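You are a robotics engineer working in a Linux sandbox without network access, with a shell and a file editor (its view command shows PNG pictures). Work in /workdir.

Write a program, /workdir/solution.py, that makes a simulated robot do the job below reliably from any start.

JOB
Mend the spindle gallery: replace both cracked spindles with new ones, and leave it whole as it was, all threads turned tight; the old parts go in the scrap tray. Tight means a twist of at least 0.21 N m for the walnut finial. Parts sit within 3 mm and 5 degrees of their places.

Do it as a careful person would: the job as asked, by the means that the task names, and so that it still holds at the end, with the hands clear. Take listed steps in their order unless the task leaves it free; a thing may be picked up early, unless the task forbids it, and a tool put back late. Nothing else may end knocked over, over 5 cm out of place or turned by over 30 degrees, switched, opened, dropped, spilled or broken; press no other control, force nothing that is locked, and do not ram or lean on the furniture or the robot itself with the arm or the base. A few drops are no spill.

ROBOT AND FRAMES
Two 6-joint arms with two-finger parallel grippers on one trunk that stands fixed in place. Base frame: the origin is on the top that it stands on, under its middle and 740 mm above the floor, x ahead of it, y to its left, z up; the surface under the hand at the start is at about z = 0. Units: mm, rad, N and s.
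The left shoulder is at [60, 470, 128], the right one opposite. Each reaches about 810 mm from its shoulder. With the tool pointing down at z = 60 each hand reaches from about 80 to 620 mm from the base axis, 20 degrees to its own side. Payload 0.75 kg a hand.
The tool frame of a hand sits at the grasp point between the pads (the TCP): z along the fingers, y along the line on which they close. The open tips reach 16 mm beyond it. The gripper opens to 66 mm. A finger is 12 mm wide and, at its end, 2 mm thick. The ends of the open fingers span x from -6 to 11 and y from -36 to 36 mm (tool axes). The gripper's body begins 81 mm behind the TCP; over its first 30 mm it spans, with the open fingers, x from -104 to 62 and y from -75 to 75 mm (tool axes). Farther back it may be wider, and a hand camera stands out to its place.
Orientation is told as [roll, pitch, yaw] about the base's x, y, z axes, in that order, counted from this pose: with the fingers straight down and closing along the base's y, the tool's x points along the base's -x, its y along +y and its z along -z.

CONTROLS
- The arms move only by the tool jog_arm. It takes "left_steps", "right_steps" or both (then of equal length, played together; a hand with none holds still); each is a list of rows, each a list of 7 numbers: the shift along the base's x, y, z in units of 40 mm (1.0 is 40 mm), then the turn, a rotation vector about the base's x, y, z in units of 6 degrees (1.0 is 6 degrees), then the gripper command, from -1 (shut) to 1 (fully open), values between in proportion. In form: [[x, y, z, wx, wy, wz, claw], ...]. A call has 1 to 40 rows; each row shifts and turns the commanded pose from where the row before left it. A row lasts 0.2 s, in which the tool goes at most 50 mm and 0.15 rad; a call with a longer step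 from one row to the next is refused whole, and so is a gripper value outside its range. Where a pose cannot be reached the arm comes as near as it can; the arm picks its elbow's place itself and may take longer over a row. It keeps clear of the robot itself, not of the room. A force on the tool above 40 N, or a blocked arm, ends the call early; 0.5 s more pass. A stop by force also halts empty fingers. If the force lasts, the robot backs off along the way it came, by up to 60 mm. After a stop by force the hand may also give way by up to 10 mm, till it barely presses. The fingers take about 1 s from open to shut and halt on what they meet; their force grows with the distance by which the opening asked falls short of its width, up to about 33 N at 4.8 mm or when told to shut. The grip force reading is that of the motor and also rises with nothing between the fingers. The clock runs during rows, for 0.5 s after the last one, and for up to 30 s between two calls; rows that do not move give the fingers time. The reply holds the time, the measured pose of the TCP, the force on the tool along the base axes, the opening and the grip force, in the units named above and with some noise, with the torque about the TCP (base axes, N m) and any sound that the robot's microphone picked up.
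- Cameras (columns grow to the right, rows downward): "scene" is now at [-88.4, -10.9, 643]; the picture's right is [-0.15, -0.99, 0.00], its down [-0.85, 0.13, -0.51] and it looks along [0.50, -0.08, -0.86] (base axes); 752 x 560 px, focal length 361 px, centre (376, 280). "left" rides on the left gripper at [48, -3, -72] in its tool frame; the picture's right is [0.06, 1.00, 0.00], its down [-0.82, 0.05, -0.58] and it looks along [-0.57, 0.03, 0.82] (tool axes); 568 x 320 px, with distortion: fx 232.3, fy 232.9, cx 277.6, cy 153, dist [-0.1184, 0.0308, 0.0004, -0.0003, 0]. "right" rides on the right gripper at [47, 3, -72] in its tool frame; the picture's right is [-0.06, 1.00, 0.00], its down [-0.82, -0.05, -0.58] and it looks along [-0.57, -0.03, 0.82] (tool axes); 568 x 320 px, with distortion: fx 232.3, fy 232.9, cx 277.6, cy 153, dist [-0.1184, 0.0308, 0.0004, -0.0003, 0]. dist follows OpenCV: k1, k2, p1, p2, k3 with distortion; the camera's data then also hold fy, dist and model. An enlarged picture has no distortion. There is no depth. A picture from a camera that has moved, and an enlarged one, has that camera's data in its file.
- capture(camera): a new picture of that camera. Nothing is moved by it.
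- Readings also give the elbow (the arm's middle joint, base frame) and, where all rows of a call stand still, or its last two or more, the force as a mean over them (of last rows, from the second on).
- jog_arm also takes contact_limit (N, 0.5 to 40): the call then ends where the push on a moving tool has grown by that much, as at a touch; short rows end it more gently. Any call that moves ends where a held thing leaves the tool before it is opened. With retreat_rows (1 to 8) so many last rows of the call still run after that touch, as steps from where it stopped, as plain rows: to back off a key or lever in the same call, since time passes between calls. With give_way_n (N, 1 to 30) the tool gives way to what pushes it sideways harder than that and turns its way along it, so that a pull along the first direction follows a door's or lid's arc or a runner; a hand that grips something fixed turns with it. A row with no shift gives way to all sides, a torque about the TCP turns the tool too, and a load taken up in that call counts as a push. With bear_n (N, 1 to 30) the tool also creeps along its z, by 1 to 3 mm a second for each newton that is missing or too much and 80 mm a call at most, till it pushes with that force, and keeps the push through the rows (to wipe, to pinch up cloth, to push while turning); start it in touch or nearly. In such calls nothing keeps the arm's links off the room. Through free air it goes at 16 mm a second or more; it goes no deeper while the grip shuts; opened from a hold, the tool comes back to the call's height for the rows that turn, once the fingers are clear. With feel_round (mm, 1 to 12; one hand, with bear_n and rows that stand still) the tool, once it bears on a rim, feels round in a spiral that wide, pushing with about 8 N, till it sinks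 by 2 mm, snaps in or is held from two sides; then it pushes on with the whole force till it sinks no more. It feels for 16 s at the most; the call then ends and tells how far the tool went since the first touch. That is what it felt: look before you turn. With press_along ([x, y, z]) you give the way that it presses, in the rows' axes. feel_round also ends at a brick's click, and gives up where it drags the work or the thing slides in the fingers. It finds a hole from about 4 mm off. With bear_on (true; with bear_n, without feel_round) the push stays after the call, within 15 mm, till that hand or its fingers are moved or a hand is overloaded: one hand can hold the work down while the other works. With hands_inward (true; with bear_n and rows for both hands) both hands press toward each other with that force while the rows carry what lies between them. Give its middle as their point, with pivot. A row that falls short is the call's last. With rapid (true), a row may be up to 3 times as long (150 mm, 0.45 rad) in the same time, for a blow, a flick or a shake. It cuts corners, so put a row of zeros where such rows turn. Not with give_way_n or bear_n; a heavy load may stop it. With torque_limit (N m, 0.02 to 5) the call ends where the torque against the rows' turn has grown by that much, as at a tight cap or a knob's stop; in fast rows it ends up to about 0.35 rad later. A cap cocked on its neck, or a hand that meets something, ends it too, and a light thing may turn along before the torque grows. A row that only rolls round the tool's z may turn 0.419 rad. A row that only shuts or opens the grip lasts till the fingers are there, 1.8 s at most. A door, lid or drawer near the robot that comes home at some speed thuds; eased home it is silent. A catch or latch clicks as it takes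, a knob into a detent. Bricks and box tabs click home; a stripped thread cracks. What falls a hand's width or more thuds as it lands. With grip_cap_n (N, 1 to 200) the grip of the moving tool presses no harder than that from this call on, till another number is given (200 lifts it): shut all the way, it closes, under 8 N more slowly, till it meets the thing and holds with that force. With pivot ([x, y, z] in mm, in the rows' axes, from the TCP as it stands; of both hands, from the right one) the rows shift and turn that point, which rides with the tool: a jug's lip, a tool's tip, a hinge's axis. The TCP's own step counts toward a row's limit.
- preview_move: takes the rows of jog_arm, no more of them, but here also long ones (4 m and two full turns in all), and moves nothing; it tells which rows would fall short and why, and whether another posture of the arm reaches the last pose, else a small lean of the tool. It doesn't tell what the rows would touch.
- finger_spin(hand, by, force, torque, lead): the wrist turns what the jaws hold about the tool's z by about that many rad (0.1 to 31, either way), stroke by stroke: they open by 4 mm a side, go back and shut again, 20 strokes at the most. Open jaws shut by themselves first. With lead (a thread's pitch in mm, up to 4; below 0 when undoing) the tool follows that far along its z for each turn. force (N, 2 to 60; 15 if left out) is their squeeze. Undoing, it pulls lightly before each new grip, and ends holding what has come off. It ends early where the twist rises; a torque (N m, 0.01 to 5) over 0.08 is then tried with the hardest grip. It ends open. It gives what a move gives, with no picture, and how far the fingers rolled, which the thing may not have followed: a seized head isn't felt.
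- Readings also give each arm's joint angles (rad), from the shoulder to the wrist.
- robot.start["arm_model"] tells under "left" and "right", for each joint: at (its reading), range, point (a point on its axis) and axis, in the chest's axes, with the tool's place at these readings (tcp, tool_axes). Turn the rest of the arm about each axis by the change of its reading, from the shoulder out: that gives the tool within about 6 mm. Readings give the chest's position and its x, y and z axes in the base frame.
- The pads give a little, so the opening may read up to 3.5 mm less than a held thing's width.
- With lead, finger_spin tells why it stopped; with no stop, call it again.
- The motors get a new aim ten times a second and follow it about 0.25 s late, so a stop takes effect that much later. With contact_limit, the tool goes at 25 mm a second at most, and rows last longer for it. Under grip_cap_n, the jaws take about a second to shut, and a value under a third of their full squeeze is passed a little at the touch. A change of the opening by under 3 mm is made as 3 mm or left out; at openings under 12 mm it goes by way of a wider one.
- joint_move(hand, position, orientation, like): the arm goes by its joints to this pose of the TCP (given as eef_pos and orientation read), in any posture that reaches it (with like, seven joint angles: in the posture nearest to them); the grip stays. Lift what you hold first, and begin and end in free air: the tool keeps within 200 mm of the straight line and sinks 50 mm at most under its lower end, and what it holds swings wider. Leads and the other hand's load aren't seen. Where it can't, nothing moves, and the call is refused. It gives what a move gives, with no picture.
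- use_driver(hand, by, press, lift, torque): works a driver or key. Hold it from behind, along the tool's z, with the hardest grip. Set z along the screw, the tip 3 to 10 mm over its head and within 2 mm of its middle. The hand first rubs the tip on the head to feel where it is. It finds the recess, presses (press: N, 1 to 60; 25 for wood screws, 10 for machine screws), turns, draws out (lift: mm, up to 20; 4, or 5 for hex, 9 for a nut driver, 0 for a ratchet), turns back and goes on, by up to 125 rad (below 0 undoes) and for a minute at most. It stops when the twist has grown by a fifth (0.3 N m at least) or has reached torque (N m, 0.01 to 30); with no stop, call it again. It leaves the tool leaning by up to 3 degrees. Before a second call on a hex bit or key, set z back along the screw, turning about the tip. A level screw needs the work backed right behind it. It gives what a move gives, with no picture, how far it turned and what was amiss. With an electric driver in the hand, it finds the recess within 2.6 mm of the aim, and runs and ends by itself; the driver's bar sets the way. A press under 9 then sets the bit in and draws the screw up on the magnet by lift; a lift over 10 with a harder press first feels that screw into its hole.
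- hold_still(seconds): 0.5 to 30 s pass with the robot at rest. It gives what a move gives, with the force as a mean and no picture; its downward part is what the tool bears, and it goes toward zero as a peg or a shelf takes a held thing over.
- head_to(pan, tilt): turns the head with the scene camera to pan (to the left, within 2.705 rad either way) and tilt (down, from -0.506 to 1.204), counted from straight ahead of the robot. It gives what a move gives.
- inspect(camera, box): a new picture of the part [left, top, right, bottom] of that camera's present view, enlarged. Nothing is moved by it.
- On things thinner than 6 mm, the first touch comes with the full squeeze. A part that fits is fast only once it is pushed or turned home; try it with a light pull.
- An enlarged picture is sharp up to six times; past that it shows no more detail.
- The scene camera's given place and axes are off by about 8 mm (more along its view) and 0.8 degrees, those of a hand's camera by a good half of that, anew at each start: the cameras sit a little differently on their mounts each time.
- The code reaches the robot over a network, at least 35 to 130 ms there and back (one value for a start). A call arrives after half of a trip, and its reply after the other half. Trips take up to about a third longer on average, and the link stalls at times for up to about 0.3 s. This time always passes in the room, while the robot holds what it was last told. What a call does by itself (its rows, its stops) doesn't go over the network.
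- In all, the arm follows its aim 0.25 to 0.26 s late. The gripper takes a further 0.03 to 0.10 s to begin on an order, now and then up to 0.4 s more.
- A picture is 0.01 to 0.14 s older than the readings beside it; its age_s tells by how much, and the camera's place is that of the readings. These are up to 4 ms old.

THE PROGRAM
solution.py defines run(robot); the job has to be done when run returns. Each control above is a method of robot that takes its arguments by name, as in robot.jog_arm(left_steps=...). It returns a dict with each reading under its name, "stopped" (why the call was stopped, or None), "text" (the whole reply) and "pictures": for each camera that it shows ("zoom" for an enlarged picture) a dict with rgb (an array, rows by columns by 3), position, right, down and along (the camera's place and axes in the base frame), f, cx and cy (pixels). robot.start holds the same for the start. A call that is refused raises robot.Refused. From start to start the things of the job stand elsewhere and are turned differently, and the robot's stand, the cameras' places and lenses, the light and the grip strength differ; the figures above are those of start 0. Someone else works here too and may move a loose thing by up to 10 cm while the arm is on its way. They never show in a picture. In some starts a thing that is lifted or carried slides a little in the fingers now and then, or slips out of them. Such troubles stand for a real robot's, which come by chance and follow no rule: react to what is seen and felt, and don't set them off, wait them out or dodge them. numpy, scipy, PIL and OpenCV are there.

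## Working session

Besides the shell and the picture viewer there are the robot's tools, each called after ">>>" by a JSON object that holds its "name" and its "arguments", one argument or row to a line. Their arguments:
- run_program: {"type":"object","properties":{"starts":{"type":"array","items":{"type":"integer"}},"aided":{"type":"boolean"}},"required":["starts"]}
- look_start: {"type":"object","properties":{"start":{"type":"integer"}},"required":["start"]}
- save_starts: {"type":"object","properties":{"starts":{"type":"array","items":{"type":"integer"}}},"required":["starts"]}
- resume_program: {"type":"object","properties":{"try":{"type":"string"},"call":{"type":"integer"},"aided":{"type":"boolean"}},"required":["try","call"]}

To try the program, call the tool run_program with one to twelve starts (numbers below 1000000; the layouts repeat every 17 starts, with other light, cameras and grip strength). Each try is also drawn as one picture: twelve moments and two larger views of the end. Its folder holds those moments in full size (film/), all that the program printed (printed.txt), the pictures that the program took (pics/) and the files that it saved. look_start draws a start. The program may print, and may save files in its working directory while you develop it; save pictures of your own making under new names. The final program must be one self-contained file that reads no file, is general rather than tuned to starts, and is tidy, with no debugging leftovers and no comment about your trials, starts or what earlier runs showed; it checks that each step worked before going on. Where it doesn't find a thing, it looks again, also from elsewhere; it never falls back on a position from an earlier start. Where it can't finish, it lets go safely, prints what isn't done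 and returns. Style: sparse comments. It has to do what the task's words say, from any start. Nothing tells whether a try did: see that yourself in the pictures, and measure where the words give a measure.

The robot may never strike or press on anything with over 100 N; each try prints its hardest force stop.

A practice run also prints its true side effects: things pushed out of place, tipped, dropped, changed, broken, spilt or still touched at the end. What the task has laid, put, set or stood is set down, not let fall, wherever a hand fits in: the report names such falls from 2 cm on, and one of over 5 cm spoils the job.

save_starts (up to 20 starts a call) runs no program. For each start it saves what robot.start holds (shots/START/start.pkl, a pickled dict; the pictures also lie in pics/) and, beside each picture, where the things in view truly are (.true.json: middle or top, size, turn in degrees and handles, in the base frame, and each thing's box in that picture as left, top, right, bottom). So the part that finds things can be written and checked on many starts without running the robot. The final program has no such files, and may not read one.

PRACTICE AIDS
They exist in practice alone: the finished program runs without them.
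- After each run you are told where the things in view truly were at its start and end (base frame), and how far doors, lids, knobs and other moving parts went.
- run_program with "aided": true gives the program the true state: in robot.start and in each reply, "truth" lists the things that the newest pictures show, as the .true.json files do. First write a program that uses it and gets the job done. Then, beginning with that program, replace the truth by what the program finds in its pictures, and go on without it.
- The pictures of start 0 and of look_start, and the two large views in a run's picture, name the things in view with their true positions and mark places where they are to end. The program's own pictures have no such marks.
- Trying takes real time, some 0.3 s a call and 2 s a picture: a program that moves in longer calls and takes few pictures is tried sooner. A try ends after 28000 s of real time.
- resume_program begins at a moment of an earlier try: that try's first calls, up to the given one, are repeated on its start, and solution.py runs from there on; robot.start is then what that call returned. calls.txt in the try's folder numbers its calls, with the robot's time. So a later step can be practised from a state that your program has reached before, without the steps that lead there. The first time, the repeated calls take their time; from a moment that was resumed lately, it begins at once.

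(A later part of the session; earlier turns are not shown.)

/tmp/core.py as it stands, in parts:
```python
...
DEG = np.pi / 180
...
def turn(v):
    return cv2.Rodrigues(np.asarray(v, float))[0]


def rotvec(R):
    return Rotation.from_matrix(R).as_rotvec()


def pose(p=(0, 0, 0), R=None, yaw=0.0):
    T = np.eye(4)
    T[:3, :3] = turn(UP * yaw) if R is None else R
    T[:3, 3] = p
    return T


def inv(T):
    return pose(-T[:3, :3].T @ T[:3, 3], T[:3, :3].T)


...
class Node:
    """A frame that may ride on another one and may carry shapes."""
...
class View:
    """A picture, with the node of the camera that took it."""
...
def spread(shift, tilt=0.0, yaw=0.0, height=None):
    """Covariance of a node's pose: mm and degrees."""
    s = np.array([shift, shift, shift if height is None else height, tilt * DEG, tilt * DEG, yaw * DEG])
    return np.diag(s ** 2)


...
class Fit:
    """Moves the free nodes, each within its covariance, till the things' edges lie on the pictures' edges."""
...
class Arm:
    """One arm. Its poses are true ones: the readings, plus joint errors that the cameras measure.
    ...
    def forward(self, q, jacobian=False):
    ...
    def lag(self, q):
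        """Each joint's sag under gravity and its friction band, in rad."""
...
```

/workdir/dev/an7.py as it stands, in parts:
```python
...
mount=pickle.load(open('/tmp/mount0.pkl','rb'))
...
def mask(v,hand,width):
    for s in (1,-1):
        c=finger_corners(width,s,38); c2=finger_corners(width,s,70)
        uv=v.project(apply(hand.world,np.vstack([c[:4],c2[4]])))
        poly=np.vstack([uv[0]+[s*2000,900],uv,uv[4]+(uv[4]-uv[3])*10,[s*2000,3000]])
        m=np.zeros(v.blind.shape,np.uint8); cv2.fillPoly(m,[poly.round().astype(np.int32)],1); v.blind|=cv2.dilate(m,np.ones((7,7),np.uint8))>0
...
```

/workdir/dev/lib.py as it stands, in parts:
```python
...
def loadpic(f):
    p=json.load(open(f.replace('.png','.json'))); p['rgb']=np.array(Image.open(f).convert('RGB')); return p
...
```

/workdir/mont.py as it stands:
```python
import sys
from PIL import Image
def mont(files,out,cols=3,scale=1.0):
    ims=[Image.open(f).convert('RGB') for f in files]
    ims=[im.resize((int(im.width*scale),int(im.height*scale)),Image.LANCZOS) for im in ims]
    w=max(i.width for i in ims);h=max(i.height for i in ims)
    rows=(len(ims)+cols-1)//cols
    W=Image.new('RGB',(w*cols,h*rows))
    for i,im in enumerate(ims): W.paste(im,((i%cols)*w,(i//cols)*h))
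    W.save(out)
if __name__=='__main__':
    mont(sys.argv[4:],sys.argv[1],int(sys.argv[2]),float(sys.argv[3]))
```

View /tmp/a.png

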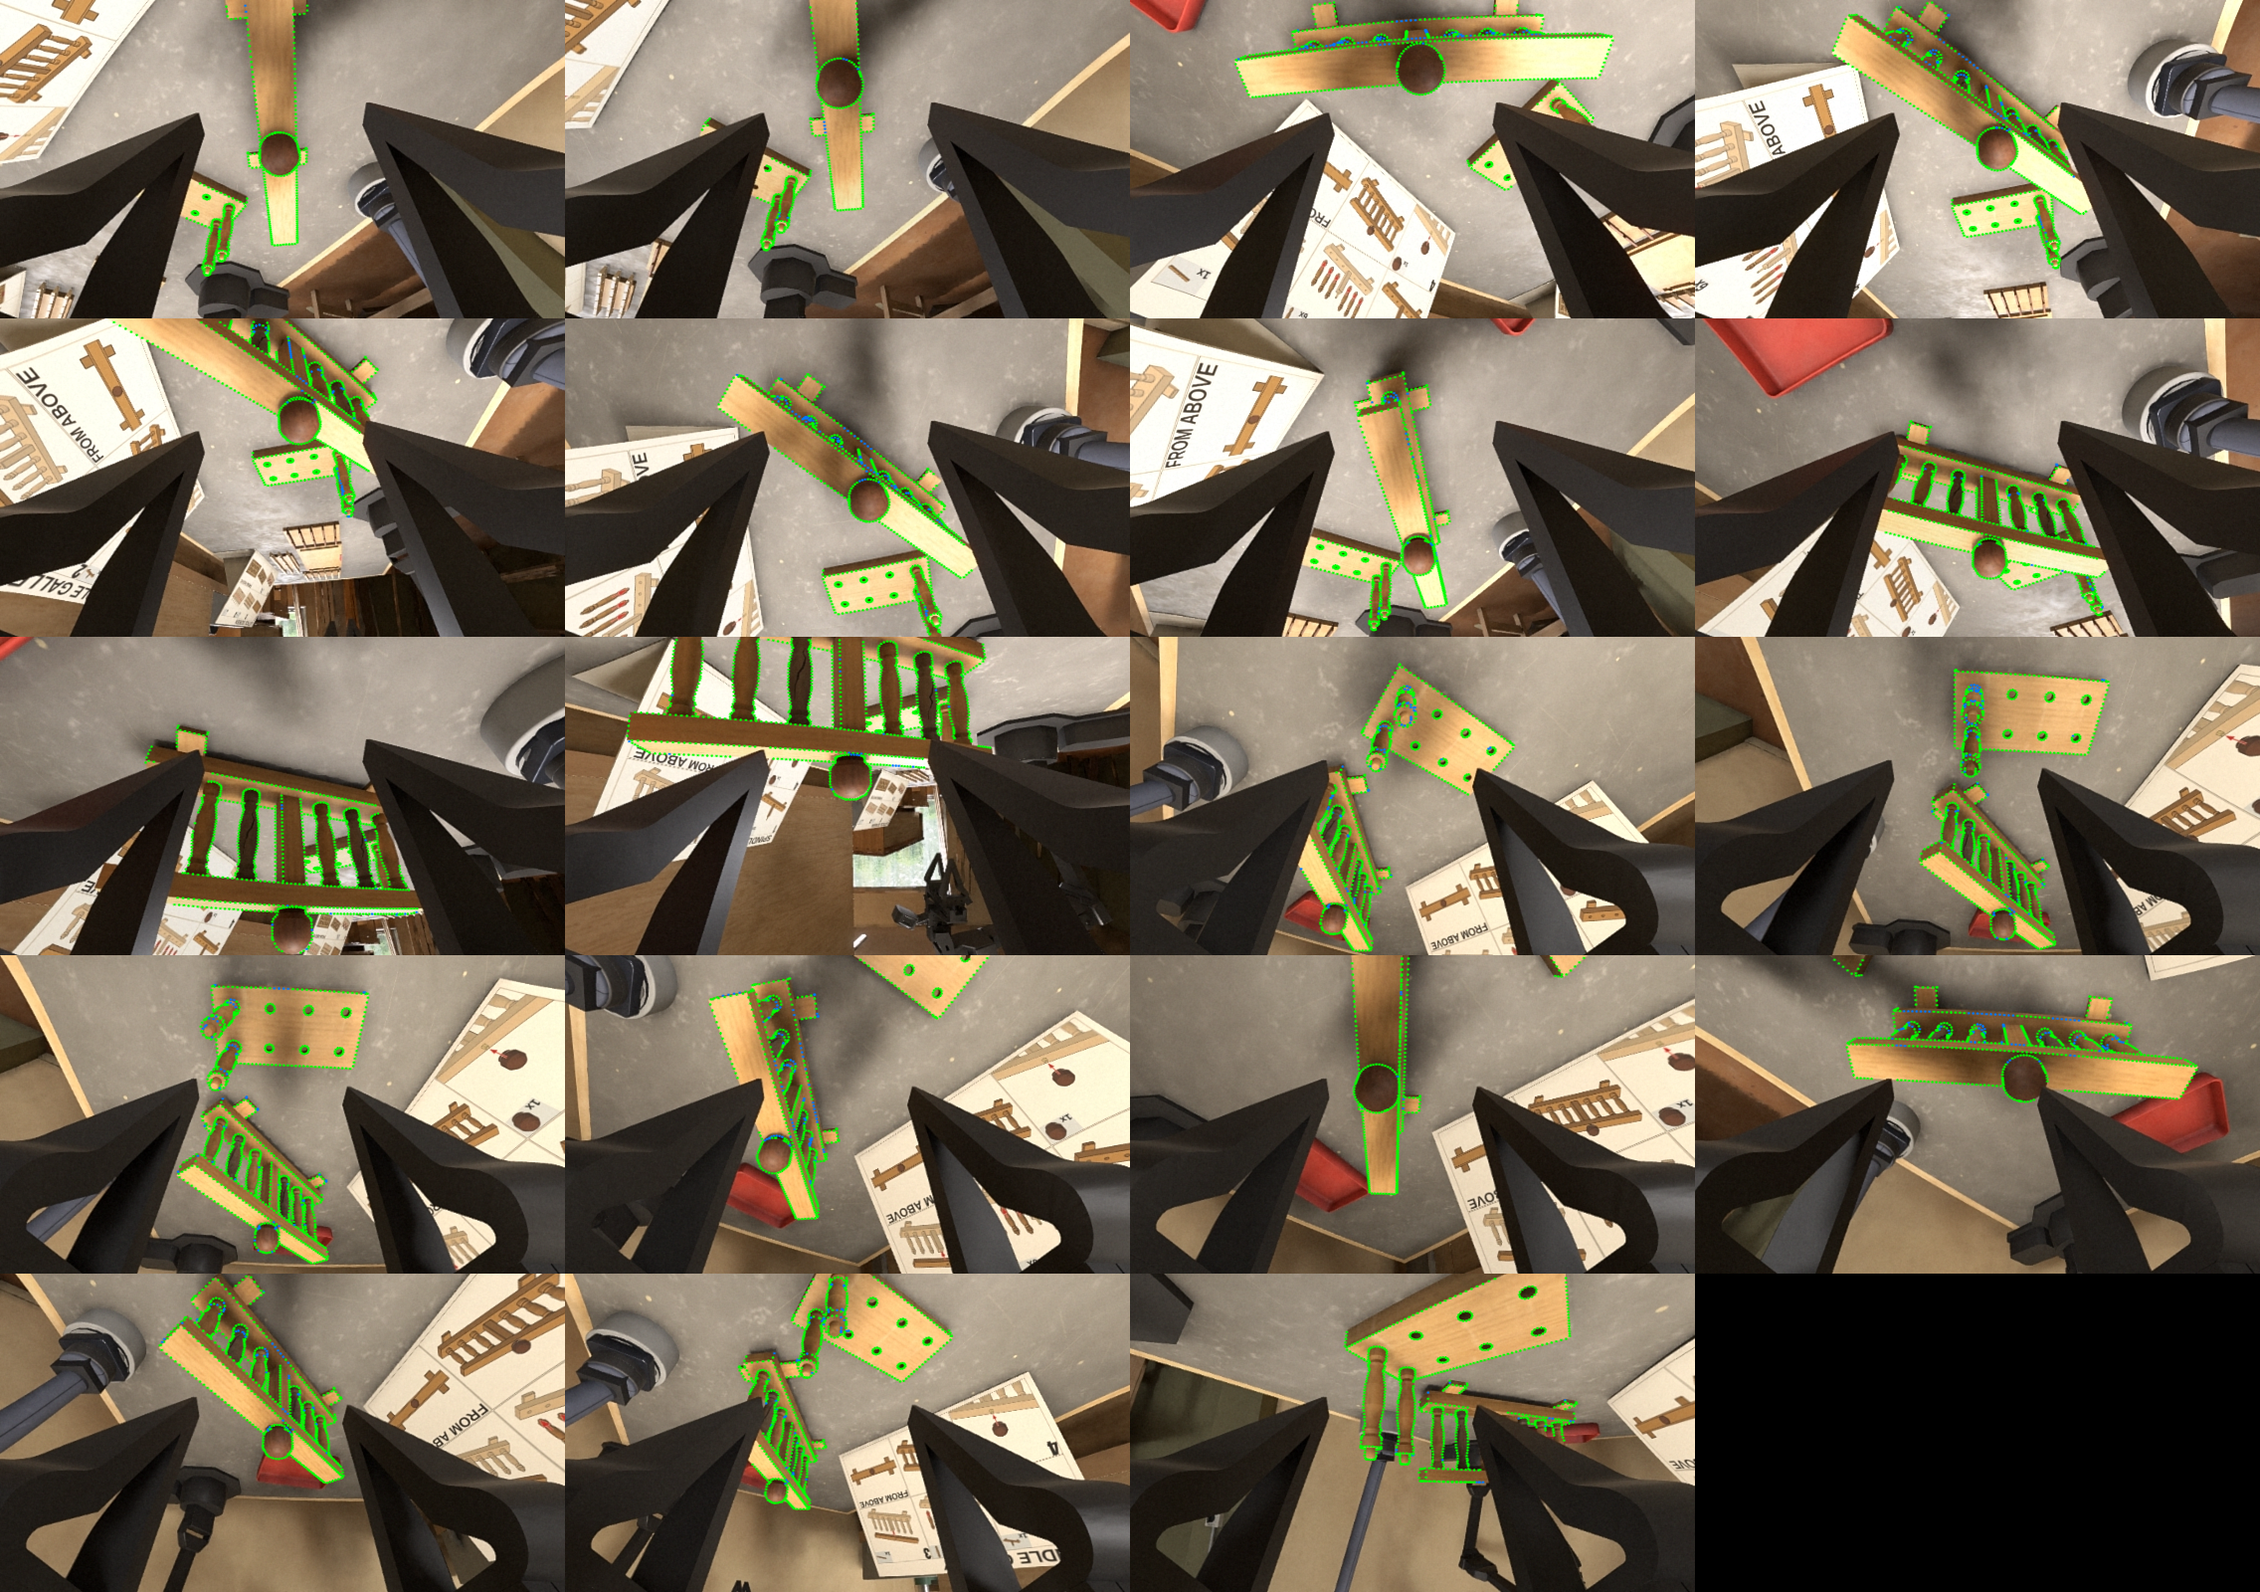

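```bash
cd /workdir/dev; cat > an9.py <<'E'
from an7 import *
from scipy.optimize import least_squares
class Rb: pass
rb=Rb(); rb.start=start
arms={s:Arm(rb,s) for s in ('left','right')}
things=[base,rail,fin,holder]+sp+ns
import os
if not os.path.exists('/tmp/cams.pkl'):
    D=[]
    for i,l in enumerate(log):
        if l['tag']!='view': continue
        hand=Node('h',l['read'].copy()); cam=Node('c',mount[l['cam']],parent=hand)
        v=View(l['pic'],cam); mask(v,hand,l['width'])
        f=Fit([v],things,{hand:spread(10,3,3)},things)
        D.append((l['cam'],l['q'],l['way'],hand.T.copy(),f.cov))
    pickle.dump(D,open('/tmp/cams.pkl','wb'))
D=pickle.load(open('/tmp/cams.pkl','rb'))
for side,a in arms.items():
  d=[x for x in D if x[0]==side]
  for mode in ('const','way','grav','both'):
    def res(x,raw=False):
        out=[]
        for _,q,way,H,cov in d:
            e=x[:6].copy()
            if mode in('way','both'): e+=x[12:18]*way
            if mode in('grav','both'): e+=x[18:24]*a.lag(q)[0]*100
            T=a.forward(q+e)@pose(x[6:9],turn(x[9:12]))
            r=np.r_[T[:3,3]-H[:3,3],rotvec(T[:3,:3]@H[:3,:3].T)]
            out.append(r if raw else np.linalg.solve(np.linalg.cholesky(cov+spread(.2,.05,.05)),r))
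        if raw: return np.array(out)
        return np.r_[np.ravel(out),x[:6]/.05,x[6:9]/10,x[9:12]/.02,x[12:]/.01]
    r=least_squares(res,np.zeros(24)); x=r.x; sd=np.sqrt(np.diag(np.linalg.inv(r.jac.T@r.jac)))
    print(side,mode,'cost %.0f'%(2*r.cost),'dq',x[:6]/DEG,'fingerframe in tool',x[6:9],x[9:12]/DEG,'sd',sd[6:9],'way',x[12:18]/DEG,'grav',x[18:]/DEG)
    print('    rms',np.sqrt((res(x,True)**2).mean(0))*[1,1,1,57,57,57])
E
python3 an9.py
```

```text
left const cost 67 dq [-0.49  0.28 -0.29  0.39  0.82 -1.49] fingerframe in tool [3.24 0.81 0.36] [-0.12  0.43  0.24] sd [0.19 0.21 0.37] way [0. 0. 0. 0. 0. 0.] grav [0. 0. 0. 0. 0. 0.]
    rms [0.38 0.5  0.59 0.1  0.11 0.11]
left way cost 66 dq [-0.47  0.27 -0.29  0.37  0.8  -1.46] fingerframe in tool [3.24 0.81 0.47] [-0.11  0.43  0.23] sd [0.19 0.22 0.4 ] way [-0.02 -0.   -0.01  0.01 -0.03 -0.04] grav [0. 0. 0. 0. 0. 0.]
    rms [0.38 0.5  0.58 0.1  0.1  0.12]
left grav cost 53 dq [-0.46  0.56 -0.36  0.3   0.82 -1.47] fingerframe in tool [3.6  0.64 0.17] [-0.06  0.35  0.24] sd [0.23 0.23 0.42] way [-0.  0. -0. -0.  0. -0.] grav [ 0.    0.09 -0.01  0.91  0.07  0.  ]
    rms [0.3  0.5  0.43 0.15 0.09 0.12]
left both cost 51 dq [-0.44  0.54 -0.46  0.27  0.82 -1.43] fingerframe in tool [3.57 0.61 0.37] [-0.05  0.34  0.23] sd [0.23 0.23 0.45] way [-0.02  0.01 -0.02  0.01 -0.03 -0.05] grav [ 0.    0.08 -0.17  0.81  0.15  0.  ]
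    rms [0.32 0.5  0.4  0.15 0.09 0.13]
right const cost 121 dq [-0.38  0.66 -0.67 -0.8   2.13 -0.33] fingerframe in tool [ 2.91 -1.   -0.13] [-0.08  0.34 -0.05] sd [0.2  0.21 0.28] way [0. 0. 0. 0. 0. 0.] grav [0. 0. 0. 0. 0. 0.]
    rms [0.55 0.55 0.93 0.09 0.09 0.09]
right way cost 92 dq [-0.34  0.79 -0.8  -0.81  2.18 -0.37] fingerframe in tool [ 3.01 -1.03 -0.26] [-0.12  0.27 -0.06] sd [0.21 0.21 0.28] way [-0.01  0.07 -0.03 -0.07 -0.09  0.06] grav [0. 0. 0. 0. 0. 0.]
    rms [0.51 0.54 0.57 0.09 0.1  0.09]
right grav cost 77 dq [-0.35  0.86 -1.16 -0.86  2.29 -0.32] fingerframe in tool [ 2.77 -1.13  0.44] [-0.14  0.38 -0.05] sd [0.22 0.21 0.44] way [-0. -0.  0.  0. -0. -0.] grav [ 0.    0.08 -0.5  -0.07  0.72  0.  ]
    rms [0.43 0.56 0.3  0.11 0.08 0.08]
right both cost 71 dq [-0.35  1.01 -1.01 -0.79  2.2  -0.39] fingerframe in tool [ 2.75 -1.07  0.25] [-0.1   0.36 -0.06] sd [0.22 0.21 0.47] way [-0.01 -0.03 -0.04 -0.06 -0.09  0.07] grav [-0.    0.14 -0.35  0.27  0.68  0.  ]
    rms [0.48 0.56 0.31 0.1  0.08 0.08]
```

```bash
cd /workdir; python3 mont.py /tmp/a.png 5 0.6 $(for s in $(seq 0 16); do echo shots/$s/pics/000_scene.png; done); cd dev; cat > an10.py <<'E'
from lib import *
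for s in range(17):
    p=loadpic(f'/workdir/shots/{s}/pics/000_scene.png'); T=json.load(open(f'/workdir/shots/{s}/pics/000_scene.true.json'))['things']
    d={t['name']:t for t in T if 'centre' in t}
    print(s,' | '.join('%s %s %d'%(n[-7:],np.array(d[n]['centre'][:2],int),d[n]['yaw']) for n in ('oak rail base','spindle holder','scrap tray','leaflet') if n in d),d.get('leaflet',{}).get('size'),[n for n in d if n not in('oak rail base','spindle holder','scrap tray','leaflet','oak spindle','cracked spindle','oak handrail','walnut finial')], np.array(p['position']).round())
E
python3 an10.py
```

```text
0 il base [258 -34] -51 |  holder [274 207] -90 | ap tray [ 319 -339] -102 | leaflet [571  58] -106 [420.0, 193.0, 265.0] [] [-88. -11. 643.]
1 il base [323 -38] -128 |  holder [344 256] -99 | ap tray [ 300 -309] -120 | leaflet [621  -6] -88 [420.0, 193.0, 265.0] [] [-81.  -5. 650.]
2 il base [260   6] -104 |  holder [261 300] -64 | ap tray [ 202 -301] -97 | leaflet [538 -33] -81 [420.0, 193.0, 265.0] [] [-89.   0. 641.]
3 il base [284  63] -62 |  holder [206 330] -82 | ap tray [ 228 -263] -112 | leaflet [525  -5] -88 [420.0, 193.0, 265.0] [] [-95.  -1. 636.]
4 il base [196  45] -78 |  holder [212 333] -82 | ap tray [ 157 -280] -128 | leaflet [451  20] -86 [420.0, 193.0, 265.0] ['walnut brace'] [-84.  -4. 647.]
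5 il base [353  62] -54 |  holder [343 318] -94 | ap tray [ 218 -299] -106 | leaflet [614  58] -89 [420.0, 193.0, 265.0] [] [-84.   0. 647.]
6 il base [241 -19] -57 |  holder [237 270] -67 | ap tray [ 215 -306] -79 | leaflet [575 121] -102 [420.0, 193.0, 265.0] [] [-83. -19. 651.]
7 il base [375  41] -120 |  holder [268 330] -54 | ap tray [ 291 -245] 53 | leaflet [617   8] -87 [420.0, 193.0, 265.0] [] [-75.  13. 659.]
8 il base [305  18] -107 |  holder [382 303] -122 | ap tray [ 317 -309] -116 | leaflet [626 -54] -89 [420.0, 193.0, 265.0] [] [-84.   4. 647.]
9 il base [322 -38] -50 |  holder [300 215] -107 | ap tray [ 218 -316] -123 | leaflet [612 -28] -95 [420.0, 193.0, 265.0] [] [-76.  -8. 657.]
10 il base [278 -22] -111 |  holder [203 233] -76 | ap tray [ 194 -283] -106 | leaflet [502 106] -93 [420.0, 193.0, 265.0] [] [-89. -11. 642.]
11 il base [193 -35] -110 |  holder [285 310] -54 | ap tray [ 283 -315] -57 | leaflet [550  91] -99 [420.0, 193.0, 265.0] [] [-92.  -6. 639.]
12 il base [352  71] -135 |  holder [230 320] -123 None ['walnut brace'] [-86.  20. 647.]
13 il base [236  65] -162 |  holder [378 314] -107 | ap tray [ 268 -332] -72 None ['walnut brace'] [-88.  -2. 642.]
14 il base [185  26] -61 |  holder [278 312] -119 | ap tray [ 303 -334] -98 | leaflet [560 -13] -79 [420.0, 193.0, 265.0] [] [-94.   4. 638.]
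15 il base [418   9] -71 |  holder [259 277] -62 | ap tray [ 349 -312] -76 | leaflet [632  58] -89 [420.0, 193.0, 265.0] [] [-82.  -1. 649.]
16 il base [198   6] -62 |  holder [313 240] -98 | ap tray [ 221 -312] -113 | leaflet [579  -8] -88 [420.0, 193.0, 265.0] [] [-92.  -6. 640.]
```

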